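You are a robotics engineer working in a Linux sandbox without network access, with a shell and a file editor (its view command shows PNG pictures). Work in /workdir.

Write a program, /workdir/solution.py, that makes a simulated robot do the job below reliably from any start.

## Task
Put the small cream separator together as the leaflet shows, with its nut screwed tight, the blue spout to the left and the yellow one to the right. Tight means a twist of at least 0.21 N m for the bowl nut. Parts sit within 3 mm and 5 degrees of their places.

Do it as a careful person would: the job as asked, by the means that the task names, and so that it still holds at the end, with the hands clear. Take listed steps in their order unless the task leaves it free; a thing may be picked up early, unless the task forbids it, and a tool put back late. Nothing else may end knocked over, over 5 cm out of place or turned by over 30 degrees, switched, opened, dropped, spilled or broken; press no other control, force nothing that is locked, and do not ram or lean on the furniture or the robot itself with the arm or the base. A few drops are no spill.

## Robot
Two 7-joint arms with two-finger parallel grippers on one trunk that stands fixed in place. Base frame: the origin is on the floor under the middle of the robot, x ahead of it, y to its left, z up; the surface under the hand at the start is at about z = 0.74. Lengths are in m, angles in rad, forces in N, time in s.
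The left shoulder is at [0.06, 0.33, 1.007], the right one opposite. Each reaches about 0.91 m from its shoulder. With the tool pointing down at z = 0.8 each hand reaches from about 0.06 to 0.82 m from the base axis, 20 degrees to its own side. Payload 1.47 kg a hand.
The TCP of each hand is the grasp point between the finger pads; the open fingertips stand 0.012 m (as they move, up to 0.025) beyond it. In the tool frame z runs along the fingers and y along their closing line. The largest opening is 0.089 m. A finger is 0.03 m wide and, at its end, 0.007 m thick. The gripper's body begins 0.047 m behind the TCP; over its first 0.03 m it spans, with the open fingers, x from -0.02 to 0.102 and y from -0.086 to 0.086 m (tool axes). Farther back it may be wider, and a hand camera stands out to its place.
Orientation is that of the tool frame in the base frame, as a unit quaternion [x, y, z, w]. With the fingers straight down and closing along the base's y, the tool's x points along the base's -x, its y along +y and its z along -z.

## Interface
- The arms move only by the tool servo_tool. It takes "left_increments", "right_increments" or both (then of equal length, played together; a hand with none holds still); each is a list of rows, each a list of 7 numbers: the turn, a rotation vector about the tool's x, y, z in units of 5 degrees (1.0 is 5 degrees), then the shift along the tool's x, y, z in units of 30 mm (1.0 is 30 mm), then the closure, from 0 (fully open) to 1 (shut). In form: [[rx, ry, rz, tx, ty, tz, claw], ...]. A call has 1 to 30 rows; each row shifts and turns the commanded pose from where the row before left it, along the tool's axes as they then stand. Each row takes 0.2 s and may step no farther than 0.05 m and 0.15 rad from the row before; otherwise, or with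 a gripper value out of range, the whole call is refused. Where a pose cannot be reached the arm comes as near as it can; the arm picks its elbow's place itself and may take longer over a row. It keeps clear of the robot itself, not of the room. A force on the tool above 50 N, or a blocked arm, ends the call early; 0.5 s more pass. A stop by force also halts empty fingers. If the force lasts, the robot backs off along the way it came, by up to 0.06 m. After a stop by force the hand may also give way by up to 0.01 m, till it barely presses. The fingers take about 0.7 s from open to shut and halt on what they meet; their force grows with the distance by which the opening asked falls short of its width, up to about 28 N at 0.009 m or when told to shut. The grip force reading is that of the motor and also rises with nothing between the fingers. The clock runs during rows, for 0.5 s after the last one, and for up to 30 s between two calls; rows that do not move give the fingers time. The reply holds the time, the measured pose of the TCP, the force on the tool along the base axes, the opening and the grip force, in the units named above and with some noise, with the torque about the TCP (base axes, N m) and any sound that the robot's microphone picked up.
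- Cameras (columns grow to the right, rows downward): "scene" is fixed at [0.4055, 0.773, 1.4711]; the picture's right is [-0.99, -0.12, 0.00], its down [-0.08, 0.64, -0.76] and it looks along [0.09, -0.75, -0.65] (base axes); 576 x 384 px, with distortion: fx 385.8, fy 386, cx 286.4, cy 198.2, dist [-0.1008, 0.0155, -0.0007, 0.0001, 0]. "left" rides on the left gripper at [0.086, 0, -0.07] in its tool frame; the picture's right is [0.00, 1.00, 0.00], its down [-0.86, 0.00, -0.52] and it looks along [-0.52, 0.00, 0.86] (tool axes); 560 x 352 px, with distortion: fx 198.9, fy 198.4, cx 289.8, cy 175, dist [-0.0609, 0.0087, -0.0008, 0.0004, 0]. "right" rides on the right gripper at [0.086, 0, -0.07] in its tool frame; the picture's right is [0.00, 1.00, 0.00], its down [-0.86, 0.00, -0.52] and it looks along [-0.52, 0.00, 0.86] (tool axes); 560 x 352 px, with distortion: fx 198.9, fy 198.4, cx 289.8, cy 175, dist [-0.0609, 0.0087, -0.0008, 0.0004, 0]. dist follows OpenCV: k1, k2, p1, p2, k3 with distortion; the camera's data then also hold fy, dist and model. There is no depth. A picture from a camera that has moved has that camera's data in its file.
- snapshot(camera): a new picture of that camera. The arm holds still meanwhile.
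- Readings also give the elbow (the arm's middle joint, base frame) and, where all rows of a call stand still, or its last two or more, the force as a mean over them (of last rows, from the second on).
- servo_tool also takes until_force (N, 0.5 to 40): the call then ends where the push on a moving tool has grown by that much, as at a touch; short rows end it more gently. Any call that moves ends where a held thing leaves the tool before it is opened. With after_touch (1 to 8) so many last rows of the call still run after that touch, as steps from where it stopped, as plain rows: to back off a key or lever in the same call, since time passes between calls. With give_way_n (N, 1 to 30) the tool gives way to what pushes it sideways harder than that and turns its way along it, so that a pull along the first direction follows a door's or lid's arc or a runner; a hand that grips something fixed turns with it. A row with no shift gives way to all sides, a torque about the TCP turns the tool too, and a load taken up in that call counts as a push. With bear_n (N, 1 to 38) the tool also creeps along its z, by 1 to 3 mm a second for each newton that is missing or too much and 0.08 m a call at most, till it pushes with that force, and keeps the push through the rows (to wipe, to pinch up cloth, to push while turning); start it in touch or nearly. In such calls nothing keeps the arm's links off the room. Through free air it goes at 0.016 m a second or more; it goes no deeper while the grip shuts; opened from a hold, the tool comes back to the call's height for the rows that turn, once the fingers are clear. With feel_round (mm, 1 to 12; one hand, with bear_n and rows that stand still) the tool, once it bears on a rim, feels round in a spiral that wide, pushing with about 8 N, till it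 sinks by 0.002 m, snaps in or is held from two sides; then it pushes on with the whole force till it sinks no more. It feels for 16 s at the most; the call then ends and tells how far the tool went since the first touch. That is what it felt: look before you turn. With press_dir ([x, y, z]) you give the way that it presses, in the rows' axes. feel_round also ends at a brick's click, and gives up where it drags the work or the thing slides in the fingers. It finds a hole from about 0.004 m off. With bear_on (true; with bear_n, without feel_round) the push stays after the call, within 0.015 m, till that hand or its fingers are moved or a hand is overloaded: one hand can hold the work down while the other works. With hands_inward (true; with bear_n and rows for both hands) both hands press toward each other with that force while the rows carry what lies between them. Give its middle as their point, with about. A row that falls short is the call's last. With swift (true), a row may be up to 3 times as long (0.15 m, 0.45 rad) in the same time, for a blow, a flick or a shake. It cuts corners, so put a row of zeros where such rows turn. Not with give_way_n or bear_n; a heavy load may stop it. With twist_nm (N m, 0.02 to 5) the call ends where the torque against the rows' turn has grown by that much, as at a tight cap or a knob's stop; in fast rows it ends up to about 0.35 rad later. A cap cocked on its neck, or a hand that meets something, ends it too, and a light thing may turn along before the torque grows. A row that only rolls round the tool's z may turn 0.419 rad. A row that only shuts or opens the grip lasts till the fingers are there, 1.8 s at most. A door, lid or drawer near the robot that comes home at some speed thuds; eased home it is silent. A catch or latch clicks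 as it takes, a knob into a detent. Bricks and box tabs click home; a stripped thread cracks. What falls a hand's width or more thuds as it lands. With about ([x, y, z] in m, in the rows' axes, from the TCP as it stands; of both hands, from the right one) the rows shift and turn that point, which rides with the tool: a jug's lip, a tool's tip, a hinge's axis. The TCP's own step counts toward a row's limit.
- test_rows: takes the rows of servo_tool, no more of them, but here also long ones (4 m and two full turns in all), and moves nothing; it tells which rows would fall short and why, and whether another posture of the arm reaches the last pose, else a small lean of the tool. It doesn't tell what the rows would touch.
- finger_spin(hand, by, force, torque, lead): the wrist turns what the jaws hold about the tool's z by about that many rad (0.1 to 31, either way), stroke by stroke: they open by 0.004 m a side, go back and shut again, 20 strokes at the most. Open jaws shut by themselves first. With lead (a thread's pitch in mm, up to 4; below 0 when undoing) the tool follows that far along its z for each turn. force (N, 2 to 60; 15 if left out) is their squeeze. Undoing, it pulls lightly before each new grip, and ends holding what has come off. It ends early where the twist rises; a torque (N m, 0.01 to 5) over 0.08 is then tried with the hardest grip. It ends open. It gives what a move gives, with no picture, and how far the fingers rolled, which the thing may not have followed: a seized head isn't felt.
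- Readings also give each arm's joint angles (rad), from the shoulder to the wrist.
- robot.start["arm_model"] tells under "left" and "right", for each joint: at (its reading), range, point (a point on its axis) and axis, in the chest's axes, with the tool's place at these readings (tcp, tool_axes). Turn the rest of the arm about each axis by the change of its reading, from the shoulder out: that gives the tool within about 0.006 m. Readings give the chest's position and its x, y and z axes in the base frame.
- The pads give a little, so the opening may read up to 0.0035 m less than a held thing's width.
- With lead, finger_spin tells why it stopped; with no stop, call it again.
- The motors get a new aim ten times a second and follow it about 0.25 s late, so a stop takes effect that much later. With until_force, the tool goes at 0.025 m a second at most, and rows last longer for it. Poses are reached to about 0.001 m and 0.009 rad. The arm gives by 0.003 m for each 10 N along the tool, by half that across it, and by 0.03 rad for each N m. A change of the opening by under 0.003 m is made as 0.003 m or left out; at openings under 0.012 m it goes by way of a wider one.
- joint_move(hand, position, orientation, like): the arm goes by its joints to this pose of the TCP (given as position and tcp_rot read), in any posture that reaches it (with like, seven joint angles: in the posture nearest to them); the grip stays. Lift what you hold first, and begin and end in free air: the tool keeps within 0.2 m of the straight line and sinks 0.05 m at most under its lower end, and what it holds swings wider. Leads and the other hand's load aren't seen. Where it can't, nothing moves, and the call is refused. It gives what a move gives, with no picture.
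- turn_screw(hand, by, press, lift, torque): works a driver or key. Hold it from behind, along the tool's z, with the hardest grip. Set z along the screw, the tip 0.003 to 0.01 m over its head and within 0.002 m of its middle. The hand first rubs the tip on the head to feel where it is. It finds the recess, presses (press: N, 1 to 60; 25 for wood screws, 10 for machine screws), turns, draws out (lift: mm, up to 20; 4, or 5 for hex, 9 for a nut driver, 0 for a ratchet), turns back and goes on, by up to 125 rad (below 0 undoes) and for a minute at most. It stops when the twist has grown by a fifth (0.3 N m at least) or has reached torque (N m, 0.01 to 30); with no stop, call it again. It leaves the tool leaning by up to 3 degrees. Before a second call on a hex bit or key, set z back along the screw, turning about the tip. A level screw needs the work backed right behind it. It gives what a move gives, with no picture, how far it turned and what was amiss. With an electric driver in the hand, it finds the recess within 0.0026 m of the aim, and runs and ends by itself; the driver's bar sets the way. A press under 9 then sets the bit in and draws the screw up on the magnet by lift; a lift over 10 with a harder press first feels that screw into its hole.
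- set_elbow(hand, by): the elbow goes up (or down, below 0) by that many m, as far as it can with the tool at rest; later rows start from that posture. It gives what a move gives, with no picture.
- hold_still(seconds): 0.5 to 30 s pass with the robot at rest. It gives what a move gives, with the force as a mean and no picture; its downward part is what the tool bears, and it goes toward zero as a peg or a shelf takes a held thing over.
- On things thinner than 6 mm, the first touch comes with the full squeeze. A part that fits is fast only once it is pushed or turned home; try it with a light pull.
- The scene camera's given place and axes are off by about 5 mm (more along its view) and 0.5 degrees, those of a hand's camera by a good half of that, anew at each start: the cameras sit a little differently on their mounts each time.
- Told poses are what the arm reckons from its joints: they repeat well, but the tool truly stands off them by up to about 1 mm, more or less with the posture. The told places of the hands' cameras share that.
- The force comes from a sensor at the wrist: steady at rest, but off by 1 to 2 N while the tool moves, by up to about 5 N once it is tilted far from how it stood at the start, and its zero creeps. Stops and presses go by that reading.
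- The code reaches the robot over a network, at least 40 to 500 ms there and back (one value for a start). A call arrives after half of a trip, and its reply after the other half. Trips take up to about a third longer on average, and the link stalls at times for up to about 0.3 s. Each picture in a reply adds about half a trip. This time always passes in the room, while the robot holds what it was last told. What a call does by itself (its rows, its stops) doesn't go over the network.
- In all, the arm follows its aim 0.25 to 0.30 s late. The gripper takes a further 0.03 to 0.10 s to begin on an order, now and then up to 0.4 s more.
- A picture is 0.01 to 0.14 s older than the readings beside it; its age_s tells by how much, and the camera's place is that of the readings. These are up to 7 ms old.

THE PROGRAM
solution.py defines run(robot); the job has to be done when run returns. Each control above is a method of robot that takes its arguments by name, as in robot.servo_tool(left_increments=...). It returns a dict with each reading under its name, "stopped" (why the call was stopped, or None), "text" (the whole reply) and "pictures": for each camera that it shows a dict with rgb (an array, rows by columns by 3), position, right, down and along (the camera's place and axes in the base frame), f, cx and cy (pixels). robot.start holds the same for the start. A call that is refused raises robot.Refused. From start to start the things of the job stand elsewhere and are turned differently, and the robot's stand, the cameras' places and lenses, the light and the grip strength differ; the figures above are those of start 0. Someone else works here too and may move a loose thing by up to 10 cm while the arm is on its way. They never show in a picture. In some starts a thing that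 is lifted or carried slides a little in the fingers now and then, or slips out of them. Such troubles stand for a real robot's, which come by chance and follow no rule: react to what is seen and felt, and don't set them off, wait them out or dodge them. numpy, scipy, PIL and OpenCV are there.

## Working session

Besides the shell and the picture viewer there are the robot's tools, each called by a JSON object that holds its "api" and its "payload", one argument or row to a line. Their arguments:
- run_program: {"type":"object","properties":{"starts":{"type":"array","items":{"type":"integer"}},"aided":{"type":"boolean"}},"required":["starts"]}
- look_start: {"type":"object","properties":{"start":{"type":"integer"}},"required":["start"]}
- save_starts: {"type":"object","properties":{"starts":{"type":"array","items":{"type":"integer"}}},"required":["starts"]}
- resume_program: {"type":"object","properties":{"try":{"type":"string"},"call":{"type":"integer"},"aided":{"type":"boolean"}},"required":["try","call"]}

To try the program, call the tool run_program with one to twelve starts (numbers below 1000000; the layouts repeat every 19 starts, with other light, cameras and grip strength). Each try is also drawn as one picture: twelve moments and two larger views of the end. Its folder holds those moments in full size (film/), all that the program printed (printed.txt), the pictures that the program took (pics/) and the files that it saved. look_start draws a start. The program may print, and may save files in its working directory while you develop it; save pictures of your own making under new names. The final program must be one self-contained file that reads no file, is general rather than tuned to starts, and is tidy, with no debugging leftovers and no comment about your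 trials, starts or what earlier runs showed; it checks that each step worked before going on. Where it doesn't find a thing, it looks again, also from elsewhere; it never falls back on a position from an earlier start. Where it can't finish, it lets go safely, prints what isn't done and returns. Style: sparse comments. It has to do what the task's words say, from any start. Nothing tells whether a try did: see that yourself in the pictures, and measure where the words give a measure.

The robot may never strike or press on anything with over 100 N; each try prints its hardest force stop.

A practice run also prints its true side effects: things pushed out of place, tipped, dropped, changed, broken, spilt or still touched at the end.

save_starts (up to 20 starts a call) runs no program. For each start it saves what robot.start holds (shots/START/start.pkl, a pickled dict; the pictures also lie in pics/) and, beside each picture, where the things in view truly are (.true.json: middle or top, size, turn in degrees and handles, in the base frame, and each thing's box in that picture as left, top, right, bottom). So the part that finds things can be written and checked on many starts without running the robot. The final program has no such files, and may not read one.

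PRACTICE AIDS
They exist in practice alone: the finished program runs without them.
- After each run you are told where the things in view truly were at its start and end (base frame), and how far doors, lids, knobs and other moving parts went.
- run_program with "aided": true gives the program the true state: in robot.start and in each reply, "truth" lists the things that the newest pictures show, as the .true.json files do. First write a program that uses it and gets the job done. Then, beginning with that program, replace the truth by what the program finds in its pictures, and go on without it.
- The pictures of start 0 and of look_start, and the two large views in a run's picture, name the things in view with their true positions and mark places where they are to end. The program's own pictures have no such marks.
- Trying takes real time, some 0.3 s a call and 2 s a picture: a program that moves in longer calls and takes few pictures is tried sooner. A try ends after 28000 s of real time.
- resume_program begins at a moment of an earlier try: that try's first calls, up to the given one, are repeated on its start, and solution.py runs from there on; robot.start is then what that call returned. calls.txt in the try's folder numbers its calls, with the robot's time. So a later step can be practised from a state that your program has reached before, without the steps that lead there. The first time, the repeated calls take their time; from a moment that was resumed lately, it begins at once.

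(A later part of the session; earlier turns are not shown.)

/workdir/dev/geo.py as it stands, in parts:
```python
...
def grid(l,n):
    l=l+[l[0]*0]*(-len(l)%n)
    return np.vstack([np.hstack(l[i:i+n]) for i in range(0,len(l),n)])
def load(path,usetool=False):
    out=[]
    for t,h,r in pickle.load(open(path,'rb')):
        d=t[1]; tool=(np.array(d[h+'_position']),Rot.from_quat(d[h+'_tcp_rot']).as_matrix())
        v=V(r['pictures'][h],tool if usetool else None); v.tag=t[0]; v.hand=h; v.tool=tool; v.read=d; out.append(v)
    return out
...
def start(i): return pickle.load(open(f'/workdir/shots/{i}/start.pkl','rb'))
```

View /workdir/start0/pics/000_scene.png

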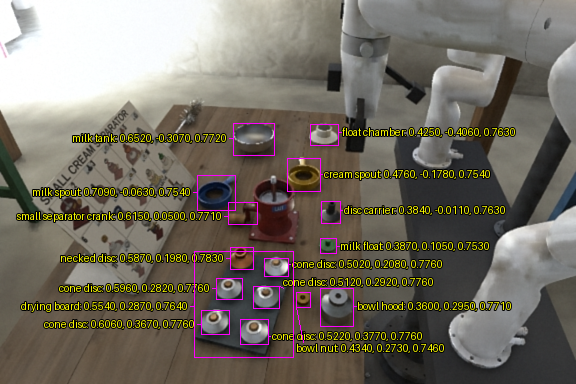

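{"api": "run_program", "payload": {
  "starts": [10,11,12,13,14,15,16,17,18],
  "aided": true
}}

```text
start 10: the program ran to its end; ended at 37 s after 20 calls; force stops 0; side effects: none; picture: runs/014_start10/film.png
truly, at the start (base frame, m): disc carrier middle [0.396, 0.065, 0.763], turned 30.0 degrees; cone disc middle [0.607, 0.38, 0.776], turned -114.0 degrees; cone disc middle [0.572, 0.303, 0.776], turned -114.0 degrees; cone disc middle [0.537, 0.225, 0.776], turned -114.0 degrees; cone disc middle [0.685, 0.345, 0.776], turned -114.0 degrees; cone disc middle [0.65, 0.268, 0.776], turned -114.0 degrees; necked disc middle [0.615, 0.19, 0.783], turned -114.0 degrees; bowl hood middle [0.376, 0.456, 0.771], turned -91.0 degrees; milk spout middle [0.646, -0.059, 0.754], turned -66.0 degrees; cream spout middle [0.467, -0.082, 0.754], turned 180.0 degrees; float chamber middle [0.456, -0.255, 0.763], turned 64.0 degrees; milk float middle [0.346, -0.027, 0.753], turned -64.0 degrees; milk tank middle [0.715, -0.263, 0.772], turned 83.0 degrees; bowl nut middle [0.367, 0.317, 0.746], turned 4.0 degrees; small separator crank middle [0.615, 0.05, 0.771], turned to 0.0 degrees (shut 0.0, open 360.0)
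truly, at the end (base frame, m): disc carrier middle [0.396, 0.065, 0.763], turned 30.0 degrees; cone disc middle [0.607, 0.38, 0.776], turned -114.0 degrees; cone disc middle [0.572, 0.303, 0.776], turned -114.0 degrees; cone disc middle [0.537, 0.225, 0.776], turned -114.0 degrees; cone disc middle [0.685, 0.345, 0.776], turned -114.0 degrees; cone disc middle [0.65, 0.268, 0.776], turned -114.0 degrees; necked disc middle [0.615, 0.19, 0.783], turned -114.0 degrees; bowl hood middle [0.376, 0.456, 0.771], turned -91.0 degrees; milk spout middle [0.646, -0.059, 0.754], turned -66.0 degrees; cream spout middle [0.467, -0.082, 0.754], turned 180.0 degrees; float chamber middle [0.456, -0.255, 0.763], turned 64.0 degrees; milk float middle [0.346, -0.027, 0.753], turned -64.0 degrees; milk tank middle [0.715, -0.263, 0.772], turned 83.0 degrees; bowl nut middle [0.367, 0.317, 0.746], turned 4.0 degrees; drying board middle [0.611, 0.285, 0.764], turned -114.0 degrees
truly, parts that move: small separator crank turns from 0 (shut) to 360 (open) degrees: 0 at the start, 0 to 0 on the way, 0 at the end
[0.528 0.05 ]
7 view [0.5073 0.4099 1.0003] [-0.7 -0.1  0.3] F [0.1, -0.4, -0.3] T [0.05, -0.01, 0.03] w 0.0888 0.1 t 20.4 []
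10 view [0.5077 0.1501 1.0006] [-0.3  0.1  0.6] F [0.3, -0.1, -0.1] T [0.02, 0.01, 0.02] w 0.0888 0.1 t 23.9 []
14 view [ 0.5081 -0.3296  1.0005] [0.1 0.4 0.5] F [-0.5, 0.1, 0.5] T [0.0, -0.06, -0.03] w 0.0888 0.0 t 29.5 []
17 view [ 0.5086 -0.0698  1.0007] [0.6 0.2 0.7] F [-0.4, 0.2, -0.2] T [0.0, -0.07, -0.02] w 0.0888 0.1 t 33.0 []

start 11: the program ran to its end; ended at 33 s after 20 calls; force stops 0; side effects: none; picture: runs/014_start11/film.png
truly, at the start (base frame, m): disc carrier middle [0.548, -0.096, 0.763], turned 121.0 degrees; cone disc middle [0.675, 0.427, 0.776], turned -108.0 degrees; cone disc middle [0.649, 0.346, 0.776], turned -108.0 degrees; cone disc middle [0.622, 0.266, 0.776], turned -108.0 degrees; cone disc middle [0.756, 0.401, 0.776], turned -108.0 degrees; cone disc middle [0.729, 0.32, 0.776], turned -108.0 degrees; necked disc middle [0.703, 0.239, 0.783], turned -108.0 degrees; bowl hood middle [0.51, 0.141, 0.771], turned 152.0 degrees; milk spout middle [0.713, -0.106, 0.754], turned -8.0 degrees; cream spout middle [0.49, 0.013, 0.754], turned 3.0 degrees; float chamber middle [0.62, -0.269, 0.763], turned 87.0 degrees; milk float middle [0.496, 0.234, 0.753], turned 92.0 degrees; milk tank middle [0.795, -0.338, 0.772], turned 63.0 degrees; bowl nut middle [0.508, 0.382, 0.746], turned 98.0 degrees
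truly, at the end (base frame, m): disc carrier middle [0.548, -0.096, 0.763], turned 121.0 degrees; cone disc middle [0.675, 0.427, 0.776], turned -108.0 degrees; cone disc middle [0.649, 0.346, 0.776], turned -108.0 degrees; cone disc middle [0.622, 0.266, 0.776], turned -108.0 degrees; cone disc middle [0.756, 0.401, 0.776], turned -108.0 degrees; cone disc middle [0.729, 0.32, 0.776], turned -108.0 degrees; necked disc middle [0.703, 0.239, 0.783], turned -108.0 degrees; bowl hood middle [0.51, 0.141, 0.771], turned 152.0 degrees; milk spout middle [0.713, -0.106, 0.754], turned -8.0 degrees; cream spout middle [0.49, 0.013, 0.754], turned 3.0 degrees; float chamber middle [0.62, -0.269, 0.763], turned 87.0 degrees; milk float middle [0.496, 0.234, 0.753], turned 92.0 degrees; milk tank middle [0.795, -0.338, 0.772], turned 63.0 degrees; bowl nut middle [0.508, 0.382, 0.746], turned 98.0 degrees
truly, parts that move: small separator crank turns from 0 (shut) to 360 (open) degrees: 0 at the start, 0 to 0 on the way, 0 at the end
[0.628 0.042]
7 view [0.3598 0.3788 1.0496] [-248.2  -23.2   49.6] F [-0.2, 0.2, -0.1] T [-0.03, -0.03, 0.0] w 0.0887 0.1 t 16.2 ["left hand out of reach, approached as far as the arm can: row 1 (row 1: the arm would meet the robot's body; short by 0.035 m and 0.07 rad)"]
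10 view [0.2393 0.3731 1.0493] [-368.7  231.1   49.3] F [0.0, 0.1, -0.1] T [-0.01, -0.01, 0.0] w 0.0887 0.1 t 19.2 ["left hand out of reach, approached as far as the arm can: row 4 (row 4: the arm would meet the robot's body; short by 0.028 m and 0.0 rad)"]
14 view [ 0.6087 -0.3374  1.0003] [0.7 0.6 0.3] F [-0.1, 0.2, 0.2] T [-0.02, -0.03, -0.01] w 0.0887 0.1 t 25.1 []
17 view [ 0.6078 -0.0778  0.9995] [-0.2  0.2 -0.5] F [-0.1, 0.0, 0.2] T [-0.02, -0.01, -0.01] w 0.0887 0.0 t 28.7 []

start 12: the program ran to its end; ended at 36 s after 20 calls; force stops 0; side effects: none; picture: runs/014_start12/film.png
truly, at the start (base frame, m): disc carrier middle [0.47, 0.22, 0.763], turned 2.0 degrees; cone disc middle [0.562, 0.427, 0.776], turned -74.0 degrees; cone disc middle [0.586, 0.345, 0.776], turned -74.0 degrees; cone disc middle [0.61, 0.264, 0.776], turned -74.0 degrees; cone disc middle [0.644, 0.451, 0.776], turned -74.0 degrees; cone disc middle [0.668, 0.369, 0.776], turned -74.0 degrees; necked disc middle [0.691, 0.287, 0.783], turned -74.0 degrees; bowl hood middle [0.429, 0.416, 0.771], turned -70.0 degrees; milk spout middle [0.683, -0.034, 0.754], turned 80.0 degrees; cream spout middle [0.526, -0.097, 0.754], turned -87.0 degrees; float chamber middle [0.434, -0.286, 0.763], turned -3.0 degrees; milk float middle [0.392, 0.054, 0.753], turned 165.0 degrees; milk tank middle [0.565, -0.281, 0.772], turned 90.0 degrees; bowl nut middle [0.435, 0.572, 0.746], turned -19.0 degrees
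truly, at the end (base frame, m): disc carrier middle [0.47, 0.22, 0.763], turned 2.0 degrees; cone disc middle [0.562, 0.427, 0.776], turned -74.0 degrees; cone disc middle [0.586, 0.345, 0.776], turned -74.0 degrees; cone disc middle [0.61, 0.264, 0.776], turned -74.0 degrees; cone disc middle [0.644, 0.451, 0.776], turned -74.0 degrees; cone disc middle [0.668, 0.369, 0.776], turned -74.0 degrees; necked disc middle [0.691, 0.287, 0.783], turned -74.0 degrees; bowl hood middle [0.429, 0.416, 0.771], turned -70.0 degrees; milk spout middle [0.683, -0.034, 0.754], turned 80.0 degrees; cream spout middle [0.526, -0.097, 0.754], turned -87.0 degrees; float chamber middle [0.434, -0.286, 0.763], turned -3.0 degrees; milk float middle [0.392, 0.054, 0.753], turned 165.0 degrees; milk tank middle [0.565, -0.281, 0.772], turned 90.0 degrees; bowl nut middle [0.435, 0.572, 0.746], turned -19.0 degrees; drying board middle [0.627, 0.357, 0.764], turned -74.0 degrees
truly, parts that move: small separator crank turns from 0 (shut) to 360 (open) degrees: 0 at the start, 0 to 0 on the way, 0 at the end
[0.48 0.07]
7 view [0.4605 0.4305 1.    ] [0.5 0.5 0. ] F [0.8, 0.3, -0.5] T [-0.04, 0.05, -0.03] w 0.0888 0.1 t 19.6 []
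10 view [0.4604 0.1688 0.9996] [ 0.4 -1.2 -0.4] F [1.1, 0.3, -0.1] T [-0.04, 0.13, -0.02] w 0.0888 0.0 t 23.2 []
14 view [ 0.4602 -0.3099  0.9999] [ 0.2  0.1 -0.1] F [-0.6, 0.3, -0.7] T [-0.04, -0.15, -0.01] w 0.0888 0.0 t 28.5 []
17 view [ 0.4604 -0.0497  1.0003] [0.4 0.3 0.3] F [-0.6, 0.6, -0.4] T [-0.07, -0.11, -0.03] w 0.0888 0.0 t 32.0 []

start 13: the program ran to its end; ended at 43 s after 20 calls; force stops 0; side effects: none; picture: runs/014_start13/film.png
truly, at the start (base frame, m): disc carrier middle [0.701, 0.212, 0.763], turned 84.0 degrees; cone disc middle [0.652, 0.507, 0.776], turned -103.0 degrees; cone disc middle [0.633, 0.424, 0.776], turned -103.0 degrees; cone disc middle [0.614, 0.342, 0.776], turned -103.0 degrees; cone disc middle [0.735, 0.488, 0.776], turned -103.0 degrees; cone disc middle [0.716, 0.405, 0.776], turned -103.0 degrees; necked disc middle [0.696, 0.322, 0.783], turned -103.0 degrees; bowl hood middle [0.435, 0.463, 0.771], turned 84.0 degrees; milk spout middle [0.726, 0.084, 0.754], turned 88.0 degrees; cream spout middle [0.561, -0.007, 0.754], turned -172.0 degrees; float chamber middle [0.536, -0.23, 0.763], turned -7.0 degrees; milk float middle [0.435, 0.097, 0.753], turned -98.0 degrees; milk tank middle [0.728, -0.196, 0.772], turned -67.0 degrees; bowl nut middle [0.51, 0.248, 0.746], turned -70.0 degrees
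truly, at the end (base frame, m): disc carrier middle [0.701, 0.212, 0.763], turned 84.0 degrees; cone disc middle [0.652, 0.507, 0.776], turned -103.0 degrees; cone disc middle [0.633, 0.424, 0.776], turned -103.0 degrees; cone disc middle [0.614, 0.342, 0.776], turned -103.0 degrees; cone disc middle [0.735, 0.488, 0.776], turned -103.0 degrees; cone disc middle [0.716, 0.405, 0.776], turned -103.0 degrees; necked disc middle [0.696, 0.322, 0.783], turned -103.0 degrees; bowl hood middle [0.435, 0.463, 0.771], turned 84.0 degrees; milk spout middle [0.726, 0.084, 0.754], turned 88.0 degrees; cream spout middle [0.561, -0.007, 0.754], turned -172.0 degrees; float chamber middle [0.536, -0.23, 0.763], turned -7.0 degrees; milk float middle [0.435, 0.097, 0.753], turned -98.0 degrees; milk tank middle [0.728, -0.196, 0.772], turned -67.0 degrees; bowl nut middle [0.51, 0.248, 0.746], turned -70.0 degrees
truly, parts that move: small separator crank turns from 0 (shut) to 360 (open) degrees: 0 at the start, 0 to 0 on the way, 0 at the end
[0.58  0.146]
7 view [0.5596 0.507  0.9997] [-0.4  1.  -0.3] F [-0.7, -1.4, -0.4] T [0.2, -0.14, 0.07] w 0.0887 0.0 t 21.9 []
10 view [0.5593 0.2462 1.    ] [-0.7  0.2  0. ] F [-0.7, -1.5, -0.8] T [0.18, -0.17, 0.06] w 0.0887 0.1 t 26.0 []
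14 view [ 0.5603 -0.2332  1.0009] [0.3 0.8 0.9] F [-0.2, 0.3, 0.0] T [-0.03, -0.03, -0.01] w 0.0887 0.1 t 32.6 []
17 view [0.5606 0.0257 1.0006] [ 0.6 -0.3  0.6] F [0.2, -0.3, 0.0] T [0.03, 0.0, 0.03] w 0.0887 0.1 t 36.5 []

start 14: the program ran to its end; ended at 34 s after 20 calls; force stops 0; side effects: none; picture: runs/014_start14/film.png
truly, at the start (base frame, m): disc carrier middle [0.366, 0.419, 0.763], turned -81.0 degrees; cone disc middle [0.467, 0.397, 0.776], turned -66.0 degrees; cone disc middle [0.502, 0.32, 0.776], turned -66.0 degrees; cone disc middle [0.537, 0.242, 0.776], turned -66.0 degrees; cone disc middle [0.544, 0.432, 0.776], turned -66.0 degrees; cone disc middle [0.579, 0.355, 0.776], turned -66.0 degrees; necked disc middle [0.614, 0.277, 0.783], turned -66.0 degrees; bowl hood middle [0.6, 0.556, 0.771], turned -119.0 degrees; milk spout middle [0.495, -0.054, 0.754], turned 79.0 degrees; cream spout middle [0.328, -0.094, 0.754], turned -70.0 degrees; float chamber middle [0.386, -0.302, 0.763], turned -79.0 degrees; milk float middle [0.376, 0.165, 0.753], turned -169.0 degrees; milk tank middle [0.644, -0.246, 0.772], turned -63.0 degrees; bowl nut middle [0.292, 0.166, 0.746], turned 8.0 degrees; small separator crank middle [0.565, 0.1, 0.771], turned to 0.0 degrees (shut 0.0, open 360.0); drying board middle [0.54, 0.337, 0.764], turned -66.0 degrees
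truly, at the end (base frame, m): disc carrier middle [0.366, 0.419, 0.763], turned -81.0 degrees; cone disc middle [0.467, 0.397, 0.776], turned -66.0 degrees; cone disc middle [0.502, 0.32, 0.776], turned -66.0 degrees; cone disc middle [0.537, 0.242, 0.776], turned -66.0 degrees; cone disc middle [0.544, 0.432, 0.776], turned -66.0 degrees; cone disc middle [0.579, 0.355, 0.776], turned -66.0 degrees; necked disc middle [0.614, 0.277, 0.783], turned -66.0 degrees; bowl hood middle [0.6, 0.556, 0.771], turned -119.0 degrees; milk spout middle [0.495, -0.054, 0.754], turned 79.0 degrees; cream spout middle [0.328, -0.094, 0.754], turned -70.0 degrees; float chamber middle [0.386, -0.302, 0.763], turned -79.0 degrees; milk float middle [0.376, 0.165, 0.753], turned -169.0 degrees; milk tank middle [0.644, -0.246, 0.772], turned -63.0 degrees; bowl nut middle [0.292, 0.166, 0.746], turned 8.0 degrees; drying board middle [0.54, 0.337, 0.764], turned -66.0 degrees
truly, parts that move: small separator crank turns from 0 (shut) to 360 (open) degrees: 0 at the start, 0 to 0 on the way, 0 at the end
[0.48  0.098]
7 view [0.4596 0.4583 0.9995] [-0.4  0.3 -0.5] F [-0.3, 0.2, 0.2] T [-0.03, -0.02, -0.01] w 0.0888 0.0 t 18.4 []
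10 view [0.4596 0.1978 0.9993] [-0.4 -0.2 -0.7] F [-0.5, 0.0, 0.0] T [0.01, -0.07, 0.0] w 0.0888 0.0 t 21.6 []
14 view [ 0.46   -0.2814  1.0007] [-0.   0.6  0.7] F [0.0, 0.1, 0.4] T [0.01, 0.02, 0.01] w 0.0888 0.1 t 26.3 []
17 view [ 0.4593 -0.022   1.0007] [-0.7 -0.   0.7] F [0.2, -0.2, 0.3] T [0.03, 0.04, 0.01] w 0.0888 0.0 t 29.5 []

start 15: the program ran to its end; ended at 30 s after 20 calls; force stops 0; side effects: none; picture: runs/014_start15/film.png
truly, at the start (base frame, m): disc carrier middle [0.513, 0.075, 0.763], turned -18.0 degrees; cone disc middle [0.687, 0.301, 0.776], turned -78.0 degrees; cone disc middle [0.705, 0.218, 0.776], turned -78.0 degrees; cone disc middle [0.723, 0.134, 0.776], turned -78.0 degrees; cone disc middle [0.77, 0.319, 0.776], turned -78.0 degrees; cone disc middle [0.788, 0.236, 0.776], turned -78.0 degrees; necked disc middle [0.806, 0.152, 0.783], turned -78.0 degrees; bowl hood middle [0.779, 0.027, 0.771], turned -108.0 degrees; milk spout middle [0.746, -0.215, 0.754], turned 22.0 degrees; cream spout middle [0.504, -0.253, 0.754], turned -175.0 degrees; float chamber middle [0.533, -0.425, 0.763], turned 144.0 degrees; milk float middle [0.516, -0.01, 0.753], turned -36.0 degrees; milk tank middle [0.712, -0.521, 0.772], turned 147.0 degrees; bowl nut middle [0.607, 0.123, 0.746], turned 160.0 degrees
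truly, at the end (base frame, m): disc carrier middle [0.513, 0.075, 0.763], turned -18.0 degrees; cone disc middle [0.687, 0.301, 0.776], turned -78.0 degrees; cone disc middle [0.705, 0.218, 0.776], turned -78.0 degrees; cone disc middle [0.723, 0.134, 0.776], turned -78.0 degrees; cone disc middle [0.77, 0.319, 0.776], turned -78.0 degrees; cone disc middle [0.788, 0.236, 0.776], turned -78.0 degrees; necked disc middle [0.806, 0.152, 0.783], turned -78.0 degrees; bowl hood middle [0.779, 0.027, 0.771], turned -108.0 degrees; milk spout middle [0.746, -0.215, 0.754], turned 22.0 degrees; cream spout middle [0.504, -0.253, 0.754], turned -175.0 degrees; float chamber middle [0.533, -0.425, 0.763], turned 144.0 degrees; milk float middle [0.516, -0.01, 0.753], turned -36.0 degrees; milk tank middle [0.712, -0.521, 0.772], turned 147.0 degrees; bowl nut middle [0.607, 0.123, 0.746], turned 160.0 degrees
truly, parts that move: small separator crank turns from 0 (shut) to 360 (open) degrees: 0 at the start, 0 to 0 on the way, 0 at the end
[ 0.628 -0.054]
7 view [0.3585 0.3768 1.0495] [-249.5   70.8   49.5] F [0.0, 0.1, -0.1] T [-0.02, 0.01, -0.01] w 0.0888 0.1 t 15.2 ["left hand out of reach, approached as far as the arm can: row 1 (row 1: the arm would meet the robot's body; short by 0.034 m and 0.07 rad)"]
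10 view [0.2414 0.3712 1.0489] [-366.6  325.2   48.9] F [0.2, -0.1, 0.1] T [0.01, 0.03, 0.0] w 0.0888 0.1 t 17.9 ["left hand out of reach, approached as far as the arm can: row 4 (row 4: the arm would meet the robot's body; short by 0.031 m and 0.0 rad)"]
14 view [ 0.6078 -0.4333  0.9992] [-0.2  0.7 -0.8] F [-0.2, -0.2, 0.0] T [0.04, -0.04, 0.01] w 0.0888 0.0 t 23.1 []
17 view [ 0.6073 -0.1733  0.9991] [-0.7  0.7 -0.9] F [0.0, -0.7, -0.1] T [0.09, -0.05, 0.06] w 0.0888 0.1 t 26.4 []

start 16: the program ran to its end; ended at 36 s after 20 calls; force stops 0; side effects: none; picture: runs/014_start16/film.png
truly, at the start (base frame, m): disc carrier middle [0.378, 0.157, 0.763], turned -27.0 degrees; cone disc middle [0.56, 0.47, 0.776], turned -86.0 degrees; cone disc middle [0.567, 0.385, 0.776], turned -86.0 degrees; cone disc middle [0.573, 0.3, 0.776], turned -86.0 degrees; cone disc middle [0.645, 0.476, 0.776], turned -86.0 degrees; cone disc middle [0.651, 0.391, 0.776], turned -86.0 degrees; necked disc middle [0.658, 0.306, 0.783], turned -86.0 degrees; bowl hood middle [0.441, 0.425, 0.771], turned -61.0 degrees; milk spout middle [0.629, -0.107, 0.754], turned -105.0 degrees; cream spout middle [0.394, 0.016, 0.754], turned -72.0 degrees; float chamber middle [0.433, -0.259, 0.763], turned -11.0 degrees; milk float middle [0.482, -0.15, 0.753], turned -82.0 degrees; milk tank middle [0.666, -0.297, 0.772], turned -84.0 degrees; bowl nut middle [0.396, 0.29, 0.746], turned -30.0 degrees
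truly, at the end (base frame, m): disc carrier middle [0.378, 0.157, 0.763], turned -27.0 degrees; cone disc middle [0.56, 0.47, 0.776], turned -86.0 degrees; cone disc middle [0.567, 0.385, 0.776], turned -86.0 degrees; cone disc middle [0.573, 0.3, 0.776], turned -86.0 degrees; cone disc middle [0.645, 0.476, 0.776], turned -86.0 degrees; cone disc middle [0.651, 0.391, 0.776], turned -86.0 degrees; necked disc middle [0.658, 0.306, 0.783], turned -86.0 degrees; bowl hood middle [0.441, 0.425, 0.771], turned -61.0 degrees; milk spout middle [0.629, -0.107, 0.754], turned -105.0 degrees; cream spout middle [0.394, 0.016, 0.754], turned -72.0 degrees; float chamber middle [0.433, -0.259, 0.763], turned -11.0 degrees; milk float middle [0.482, -0.15, 0.753], turned -82.0 degrees; milk tank middle [0.666, -0.297, 0.772], turned -84.0 degrees; bowl nut middle [0.396, 0.29, 0.746], turned -30.0 degrees; drying board middle [0.609, 0.388, 0.764], turned -86.0 degrees
truly, parts that move: small separator crank turns from 0 (shut) to 360 (open) degrees: 0 at the start, 0 to 0 on the way, 0 at the end
[0.532 0.102]
7 view [0.5122 0.4619 0.9993] [ 0.2 -0.1 -0.7] F [-0.3, 0.3, -0.2] T [-0.05, -0.07, -0.01] w 0.0888 0.0 t 19.4 []
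10 view [0.5114 0.2021 0.9992] [-0.6  0.1 -0.8] F [-0.1, 0.1, 0.0] T [-0.01, -0.05, 0.0] w 0.0888 0.1 t 22.7 []
14 view [ 0.5116 -0.2778  1.0003] [-0.4  0.2  0.3] F [-0.2, -0.2, 0.0] T [0.06, -0.05, 0.0] w 0.0888 0.0 t 27.9 []
17 view [ 0.5116 -0.0186  1.0009] [-0.4 -0.6  0.9] F [0.1, 0.0, 0.2] T [0.06, 0.02, -0.01] w 0.0888 0.1 t 31.2 []

start 17: the program ran to its end; ended at 39 s after 20 calls; force stops 0; side effects: none; picture: runs/014_start17/film.png
truly, at the start (base frame, m): disc carrier middle [0.461, 0.129, 0.763], turned 156.0 degrees; cone disc middle [0.643, 0.329, 0.776], turned -95.0 degrees; cone disc middle [0.636, 0.245, 0.776], turned -95.0 degrees; cone disc middle [0.629, 0.16, 0.776], turned -95.0 degrees; cone disc middle [0.728, 0.323, 0.776], turned -95.0 degrees; cone disc middle [0.721, 0.238, 0.776], turned -95.0 degrees; necked disc middle [0.714, 0.153, 0.783], turned -95.0 degrees; bowl hood middle [0.447, 0.294, 0.771], turned 55.0 degrees; milk spout middle [0.711, -0.186, 0.754], turned -130.0 degrees; cream spout middle [0.481, -0.197, 0.754], turned 169.0 degrees; float chamber middle [0.456, -0.336, 0.763], turned 3.0 degrees; milk float middle [0.406, -0.051, 0.753], turned -6.0 degrees; milk tank middle [0.72, -0.397, 0.772], turned 165.0 degrees; bowl nut middle [0.484, 0.378, 0.746], turned 36.0 degrees; drying board middle [0.679, 0.241, 0.764], turned -95.0 degrees
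truly, at the end (base frame, m): disc carrier middle [0.461, 0.129, 0.763], turned 156.0 degrees; cone disc middle [0.643, 0.329, 0.776], turned -95.0 degrees; cone disc middle [0.636, 0.245, 0.776], turned -95.0 degrees; cone disc middle [0.629, 0.16, 0.776], turned -95.0 degrees; cone disc middle [0.728, 0.323, 0.776], turned -95.0 degrees; cone disc middle [0.721, 0.238, 0.776], turned -95.0 degrees; necked disc middle [0.714, 0.153, 0.783], turned -95.0 degrees; bowl hood middle [0.447, 0.294, 0.771], turned 55.0 degrees; milk spout middle [0.711, -0.186, 0.754], turned -130.0 degrees; cream spout middle [0.481, -0.197, 0.754], turned 169.0 degrees; float chamber middle [0.456, -0.336, 0.763], turned 3.0 degrees; milk float middle [0.406, -0.051, 0.753], turned -6.0 degrees; milk tank middle [0.72, -0.397, 0.772], turned 165.0 degrees; bowl nut middle [0.484, 0.378, 0.746], turned 36.0 degrees
truly, parts that move: small separator crank turns from 0 (shut) to 360 (open) degrees: 0 at the start, 0 to 0 on the way, 0 at the end
[ 0.584 -0.006]
7 view [0.5633 0.355  0.9996] [-0.7  1.  -0.4] F [0.3, 0.2, 0.2] T [-0.01, 0.06, -0.04] w 0.0887 0.1 t 20.9 []
10 view [0.5636 0.0948 1.0003] [-0.4  0.8  0.3] F [-0.2, 0.2, 0.4] T [0.0, 0.03, -0.03] w 0.0887 0.1 t 24.4 []
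14 view [ 0.564  -0.3854  1.0005] [-0.   0.6  0.5] F [0.0, 0.1, 0.3] T [-0.01, 0.06, -0.01] w 0.0887 0.2 t 30.5 []
17 view [ 0.5635 -0.1265  1.0002] [-0.5 -0.5  0.2] F [0.0, -0.2, -0.2] T [0.02, 0.04, 0.02] w 0.0887 0.0 t 34.7 []

start 18: the program ran to its end; ended at 36 s after 20 calls; force stops 0; side effects: none; picture: runs/014_start18/film.png
truly, at the start (base frame, m): disc carrier middle [0.473, 0.157, 0.763], turned 178.0 degrees; cone disc middle [0.615, 0.344, 0.776], turned -101.0 degrees; cone disc middle [0.599, 0.261, 0.776], turned -101.0 degrees; cone disc middle [0.583, 0.177, 0.776], turned -101.0 degrees; cone disc middle [0.698, 0.328, 0.776], turned -101.0 degrees; cone disc middle [0.682, 0.245, 0.776], turned -101.0 degrees; necked disc middle [0.666, 0.161, 0.783], turned -101.0 degrees; bowl hood middle [0.461, 0.298, 0.771], turned -64.0 degrees; milk spout middle [0.571, -0.196, 0.754], turned -75.0 degrees; cream spout middle [0.411, -0.196, 0.754], turned 2.0 degrees; float chamber middle [0.422, -0.345, 0.763], turned 4.0 degrees; milk float middle [0.427, -0.022, 0.753], turned 68.0 degrees; milk tank middle [0.732, -0.321, 0.772], turned 7.0 degrees; bowl nut middle [0.41, 0.216, 0.746], turned -3.0 degrees
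truly, at the end (base frame, m): disc carrier middle [0.473, 0.157, 0.763], turned 178.0 degrees; cone disc middle [0.615, 0.344, 0.776], turned -101.0 degrees; cone disc middle [0.599, 0.261, 0.776], turned -101.0 degrees; cone disc middle [0.583, 0.177, 0.776], turned -101.0 degrees; cone disc middle [0.698, 0.328, 0.776], turned -101.0 degrees; cone disc middle [0.682, 0.245, 0.776], turned -101.0 degrees; necked disc middle [0.666, 0.161, 0.783], turned -101.0 degrees; bowl hood middle [0.461, 0.298, 0.771], turned -64.0 degrees; milk spout middle [0.571, -0.196, 0.754], turned -75.0 degrees; cream spout middle [0.411, -0.196, 0.754], turned 2.0 degrees; float chamber middle [0.422, -0.345, 0.763], turned 4.0 degrees; milk float middle [0.427, -0.022, 0.753], turned 68.0 degrees; milk tank middle [0.732, -0.321, 0.772], turned 7.0 degrees; bowl nut middle [0.41, 0.216, 0.746], turned -3.0 degrees
truly, parts that move: small separator crank turns from 0 (shut) to 360 (open) degrees: 0 at the start, 0 to 0 on the way, 0 at the end
[ 0.528 -0.006]
7 view [0.5079 0.353  1.0002] [-0.1 -1.   0.2] F [0.7, 0.1, 0.0] T [-0.03, 0.08, 0.01] w 0.0887 0.1 t 19.5 []
10 view [0.5076 0.0951 0.9997] [-0.4  1.1 -0.3] F [0.2, 0.4, 0.0] T [-0.05, 0.03, -0.03] w 0.0887 0.2 t 23.6 []
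14 view [ 0.508  -0.3856  0.9997] [-0.   0.4 -0.3] F [0.0, 0.0, 0.2] T [0.0, -0.02, 0.01] w 0.0887 0.1 t 29.0 []
17 view [ 0.5081 -0.1254  1.0008] [0.1 0.6 0.8] F [0.0, -0.2, 0.3] T [0.03, -0.01, 0.01] w 0.0887 0.0 t 32.3 []
```

```bash
cd /workdir; cat > /tmp/a.py <<'E'
import pickle,glob,numpy as np
np.set_printoptions(precision=2,suppress=True,linewidth=200)
for i in range(19):
    d=glob.glob(f'runs/01[234]_start{i}')[0]
    st=pickle.load(open(d+'/start.pkl','rb')); sh=pickle.load(open(d+'/shots.pkl','rb'))
    print(i,'L0',np.array(st['left_position']),np.array(st['left_joint angles']),'R0',np.array(st['right_position']),np.array(st['right_joint angles']))
    print('    ',*[np.array(t[1][h+'_joint angles']) for t,h,r in (sh[0],sh[2])], np.array(st['chest position']),np.array(st['chest axes'])[0])
st=pickle.load(open('runs/012_start0/start.pkl','rb'))
import pprint; pprint.pprint(st['arm_model'],width=200)
E
python /tmp/a.py; cat runs/014_start11/calls.txt | cut -c1-200
```

```text
0 L0 [0.36 0.15 1.11] [ 1.23 -0.51 -0.51  2.05 -0.24  1.55 -2.36] R0 [ 0.35 -0.18  1.13] [ 1.2  -0.59 -0.48  2.03 -0.26  1.65 -2.37]
     [ 0.19 -0.39 -0.38  2.49 -0.09  0.53 -0.14] [ 0.21 -0.4  -0.2   2.52 -0.15  0.53  0.11] [0.   0.   1.01] [ 1. -0.  0.]
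1 L0 [0.36 0.16 1.12] [ 1.32 -0.57 -0.56  2.03 -0.29  1.61 -2.32] R0 [ 0.36 -0.16  1.18] [ 1.16 -0.45 -0.44  1.8  -0.19  1.75 -2.42]
     [ 0.23 -0.58 -0.31  2.64 -0.23  0.58  0.08] [ 0.12 -0.56 -0.25  2.63 -0.13  0.57 -0.04] [-0.    0.    1.01] [ 1. -0.  0.]
2 L0 [0.31 0.24 1.19] [ 1.36 -0.79 -0.49  1.92 -0.36  1.92 -2.27] R0 [ 0.32 -0.04  1.14] [ 0.77 -0.27  0.07  1.81  0.02  1.6  -2.31]
     [ 0.55  0.09 -0.92  2.05  0.42  0.61 -0.64] [-0.08 -0.01  0.27  2.15 -0.17  0.54  0.32] [-0.   -0.    1.01] [1. 0. 0.]
3 L0 [0.37 0.13 1.18] [ 1.09 -0.34 -0.39  1.74 -0.13  1.71 -2.44] R0 [ 0.37 -0.14  1.16] [ 1.01 -0.37 -0.34  1.82 -0.12  1.67 -2.46]
     [ 0.08 -0.06 -0.14  2.2   0.04  0.51 -0.09] [ 0.04 -0.05 -0.15  2.19  0.09  0.52 -0.18] [ 0.   -0.    1.01] [ 1. -0.  0.]
4 L0 [0.37 0.13 1.11] [ 0.93 -0.38 -0.28  1.99 -0.1   1.52 -2.46] R0 [ 0.35 -0.17  1.12] [ 1.08 -0.54 -0.41  2.05 -0.21  1.59 -2.42]
     [-0.04 -0.39 -0.04  2.52  0.05  0.53 -0.11] [ 0.12 -0.39 -0.24  2.51 -0.06  0.52 -0.09] [-0.   -0.    1.01] [ 1. -0.  0.]
5 L0 [0.39 0.25 1.1 ] [ 0.9  -0.56 -0.48  2.12 -0.25  1.53 -2.65] R0 [ 0.38 -0.09  1.11] [ 0.77 -0.24 -0.1   1.87 -0.02  1.51 -2.47]
     [ 0.   -0.17 -0.17  2.31  0.1   0.51 -0.26] [-0.11 -0.19  0.11  2.34  0.04  0.5  -0.03] [-0.    0.    1.01] [ 1. -0.  0.]
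6 L0 [0.38 0.27 1.14] [ 1.32 -0.74 -0.67  1.96 -0.44  1.78 -2.44] R0 [ 0.38 -0.08  1.15] [ 0.69 -0.2  -0.03  1.74 -0.01  1.61 -2.48]
     [ 0.44  0.01 -0.69  2.11  0.24  0.56 -0.43] [-0.13 -0.04  0.23  2.18 -0.08  0.52  0.16] [ 0.   -0.    1.01] [ 1. -0.  0.]
7 L0 [0.35 0.18 1.18] [ 0.95 -0.46 -0.31  1.83 -0.14  1.75 -2.5 ] R0 [ 0.35 -0.18  1.12] [ 1.08 -0.55 -0.41  2.07 -0.21  1.58 -2.42]
     [-0.03 -0.84 -0.09  2.8  -0.03  0.69 -0.09] [ 0.04 -0.84 -0.21  2.79 -0.14  0.7  -0.06] [0.   0.   1.01] [ 1. -0.  0.]
8 L0 [0.33 0.2  1.18] [ 1.19 -0.59 -0.45  1.87 -0.25  1.81 -2.4 ] R0 [ 0.36 -0.17  1.16] [ 1.17 -0.49 -0.45  1.9  -0.21  1.69 -2.4 ]
     [ 0.22 -0.41 -0.41  2.5  -0.13  0.54 -0.11] [ 0.17 -0.41 -0.17  2.52 -0.13  0.54  0.09] [-0.   -0.    1.01] [ 1. -0.  0.]
9 L0 [0.35 0.17 1.17] [ 0.81 -0.43 -0.21  1.86 -0.09  1.71 -2.54] R0 [ 0.35 -0.17  1.1 ] [ 0.99 -0.51 -0.35  2.11 -0.17  1.52 -2.45]
     [-0.08 -0.23  0.03  2.38  0.07  0.51 -0.11] [ 0.03 -0.22 -0.15  2.37  0.05  0.51 -0.16] [-0.    0.    1.01] [ 1. -0.  0.]
10 L0 [0.4  0.23 1.15] [ 1.52 -0.67 -0.78  1.87 -0.46  1.76 -2.37] R0 [ 0.37 -0.14  1.09] [ 1.03 -0.43 -0.37  2.08 -0.15  1.46 -2.43]
     [ 0.43 -0.46 -0.61  2.49 -0.32  0.56  0.04] [ 0.04 -0.41 -0.03  2.53 -0.03  0.52  0.02] [ 0.   -0.    1.01] [ 1. -0.  0.]
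11 L0 [0.34 0.61 1.12] [-0.62 -0.25 -0.14  1.85 -0.03  1.54  2.39] R0 [ 0.38 -0.11  1.11] [ 0.94 -0.32 -0.27  1.94 -0.08  1.51 -2.45]
     [-2.56 -1.86  0.4   2.12  1.03  2.69  3.06] [-0.04 -0.06  0.02  2.2   0.02  0.51 -0.03] [-0.    0.    1.01] [ 1. -0.  0.]
12 L0 [0.35 0.18 1.2 ] [ 0.95 -0.43 -0.31  1.77 -0.13  1.79 -2.5 ] R0 [ 0.37 -0.13  1.19] [ 0.98 -0.3  -0.31  1.69 -0.09  1.74 -2.47]
     [-0.02 -0.55 -0.26  2.62 -0.    0.59 -0.28] [-0.   -0.59  0.06  2.67  0.01  0.58  0.05] [ 0.   -0.    1.01] [1. 0. 0.]
13 L0 [0.38 0.26 1.12] [ 0.69 -0.52 -0.33  2.04 -0.16  1.59 -2.75] R0 [ 0.38 -0.08  1.13] [ 0.68 -0.2  -0.02  1.79 -0.    1.55 -2.47]
     [-0.13 -0.1  -0.24  2.23  0.27  0.57 -0.57] [-0.13 -0.19  0.34  2.32 -0.08  0.52  0.27] [ 0.   -0.    1.01] [ 1. -0.  0.]
14 L0 [0.4  0.35 1.15] [ 1.4  -0.85 -0.78  1.86 -0.6   1.9  -2.53] R0 [ 0.39 -0.03  1.09] [ 0.66 -0.1   0.07  1.8   0.01  1.45 -2.41]
     [ 0.37 -0.65 -0.71  2.57 -0.42  0.64 -0.04] [-0.12 -0.6   0.26  2.65  0.15  0.59  0.03] [-0.   -0.    1.01] [ 1. -0.  0.]
15 L0 [0.38 0.57 1.14] [-0.73 -0.24  0.08  1.8   0.02  1.58  2.49] R0 [ 0.34 -0.2   1.13] [ 1.19 -0.64 -0.47  2.06 -0.28  1.67 -2.37]
     [-2.56 -1.86  0.39  2.13  1.02  2.7   3.06] [ 0.26 -0.02 -0.46  2.15  0.17  0.54 -0.33] [-0.    0.    1.01] [ 1. -0.  0.]
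16 L0 [0.35 0.18 1.19] [ 1.19 -0.52 -0.45  1.81 -0.22  1.8  -2.41] R0 [ 0.38 -0.08  1.12] [ 0.73 -0.22 -0.06  1.84 -0.01  1.52 -2.47]
     [ 0.21 -0.36 -0.52  2.44 -0.05  0.55 -0.29] [-0.1  -0.39  0.23  2.5   0.05  0.53  0.09] [ 0.   -0.    1.01] [ 1. -0.  0.]
17 L0 [0.42 0.2  1.09] [ 1.53 -0.58 -0.85  1.98 -0.43  1.57 -2.38] R0 [ 0.36 -0.15  1.15] [ 1.   -0.41 -0.33  1.89 -0.13  1.64 -2.46]
     [ 0.41 -0.23 -0.45  2.35 -0.15  0.51  0.05] [ 0.02 -0.2  -0.14  2.34  0.07  0.51 -0.18] [-0.    0.    1.01] [ 1. -0.  0.]
18 L0 [0.35 0.18 1.12] [ 1.3  -0.63 -0.54  2.06 -0.31  1.64 -2.32] R0 [ 0.35 -0.17  1.17] [ 1.22 -0.48 -0.48  1.83 -0.22  1.75 -2.39]
     [ 0.27 -0.42 -0.32  2.52 -0.2   0.54  0.09] [ 0.19 -0.41 -0.33  2.51 -0.12  0.54 -0.05] [-0.   -0.    1.01] [ 1. -0.  0.]
{'left': {'at': [1.22662, -0.51051, -0.50702, 2.04954, -0.23963, 1.54776, -2.36091],
          'axis': [[0.0, 0.0, -1.0], [0.9414, 0.3373, 0.0], [0.1648, -0.4599, -0.8725], [0.6801, 0.6937, -0.2372], [-0.71, 0.7038, 0.0228], [0.704, 0.7102, 0.0002], [-0.0003, 0.0001, 1.0]],
          'point': [[0.06, 0.33, 0.0], [0.06, 0.33, 0.0], [0.0117, 0.4648, 0.2557], [0.0492, 0.4357, 0.2781], [0.3066, 0.2064, 0.3455], [0.3066, 0.2064, 0.3455], [0.3606, 0.1529, 0.2485]],
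          'range': [[-3.05433, 3.05433], [-2.02458, 2.05949], [-3.05433, 3.05433], [-0.05236, 3.15905], [-3.05433, 3.05433], [-1.65806, 3.10669], [-3.05433, 3.05433]],
          'slides': [False, False, False, False, False, False, False],
          'tcp': [0.3606, 0.1529, 0.0987],
          'tool_axes': [[-1.0, 0.0003, -0.0003], [0.0003, 1.0, -0.0001], [0.0003, -0.0001, -1.0]]},
 'right': {'at': [1.1973, -0.59132, -0.4777, 2.02633, -0.26005, 1.64881, -2.37016],
           'axis': [[0.0, 0.0, 1.0], [-0.9311, 0.3648, 0.0], [-0.2034, -0.5191, 0.8302], [-0.6877, 0.6793, 0.2563], [0.7154, 0.6942, 0.0793], [-0.6964, 0.7176, -0.0001], [0.001, 0.0008, -1.0]],
           'point': [[0.06, -0.33, 0.0], [0.06, -0.33, 0.0], [0.0004, -0.4821, 0.2432], [0.037, -0.4548, 0.2692], [0.2916, -0.2355, 0.3711], [0.2916, -0.2355, 0.3711], [0.3463, -0.1825, 0.2742]],
           'range': [[-3.05433, 3.05433], [-2.02458, 2.05949], [-3.05433, 3.05433], [-0.05236, 3.15905], [-3.05433, 3.05433], [-1.65806, 3.10669], [-3.05433, 3.05433]],
           'slides': [False, False, False, False, False, False, False],
           'tcp': [0.3464, -0.1824, 0.1244],
           'tool_axes': [[-1.0, 0.001, -0.001], [0.001, 1.0, 0.0008], [0.001, 0.0008, -1.0]]}}
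1 2.3 s servo_tool
2 5.6 s servo_tool
3 6.6 s servo_tool
4 8.7 s servo_tool
5 12.0 s servo_tool
6 15.3 s servo_tool
7 16.2 s servo_tool
8 17.4 s hold_still
9 17.6 s snapshot
10 19.2 s servo_tool
11 20.5 s hold_still
12 20.6 s snapshot
13 23.0 s servo_tool
14 25.1 s servo_tool
15 26.3 s hold_still
16 26.5 s snapshot
17 28.7 s servo_tool
18 29.9 s hold_still
19 30.1 s snapshot
20 33.4 s servo_tool
```

View /workdir/runs/014_start11/film.png

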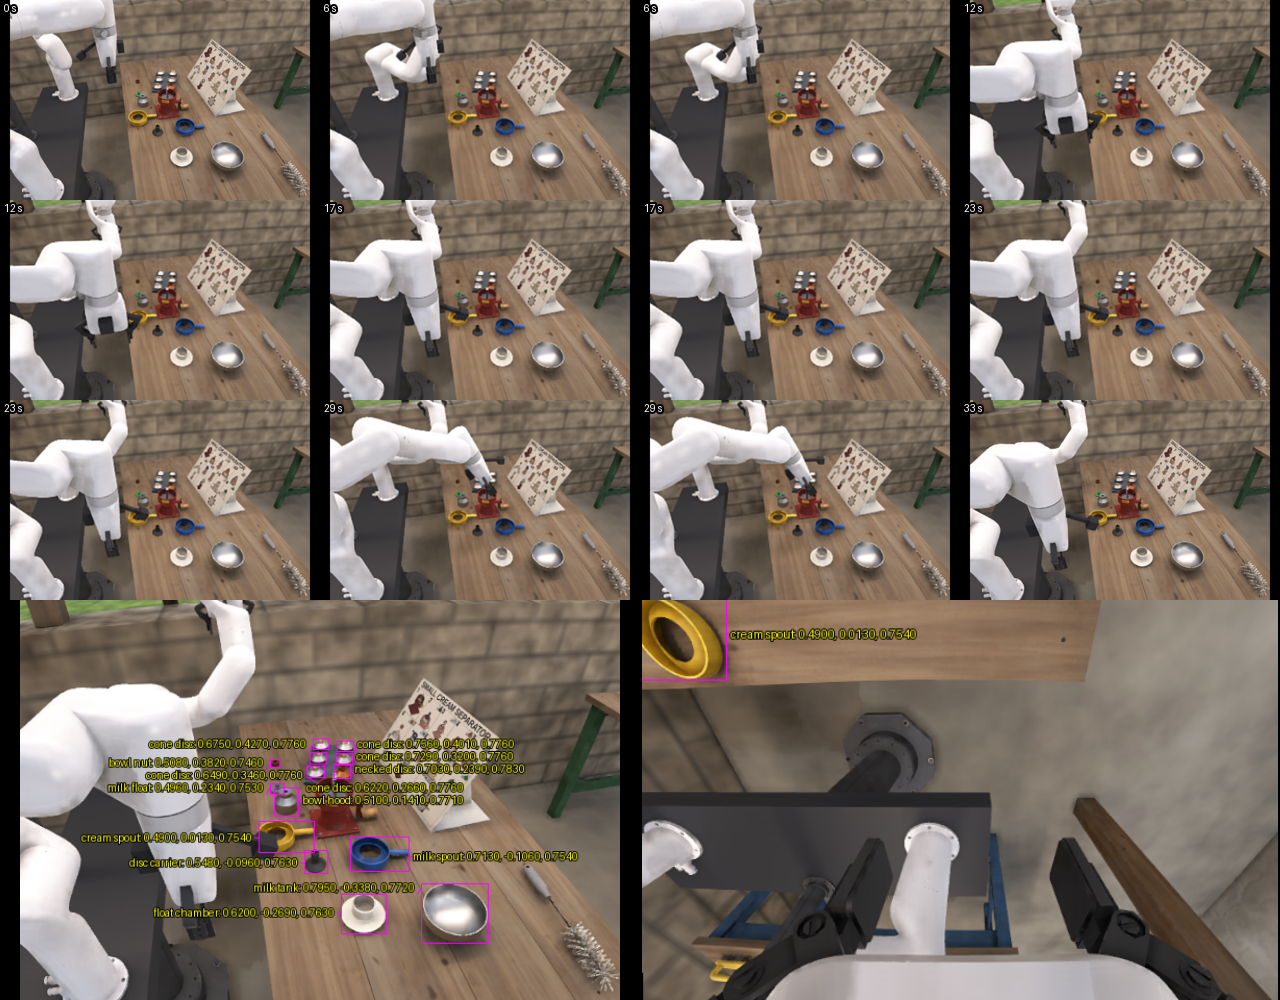

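```bash
cd /workdir; cat > /tmp/a.py <<'E'
import sys; sys.path.insert(0,'dev')
from geo import *
import glob
for name,ids in (('a',[1,3,5]),('b',[8,12,17])):
    ims=[]
    for i in ids:
        d=glob.glob(f'runs/01[234]_start{i}')[0]
        vs=load(d+'/shots.pkl')
        ims+=[v.rgb[...,::-1] for v in vs]
    cv2.imwrite(f'v/s{name}.png',grid(ims,4)[:, :])
E
python /tmp/a.py
```

```text
(no output)
```

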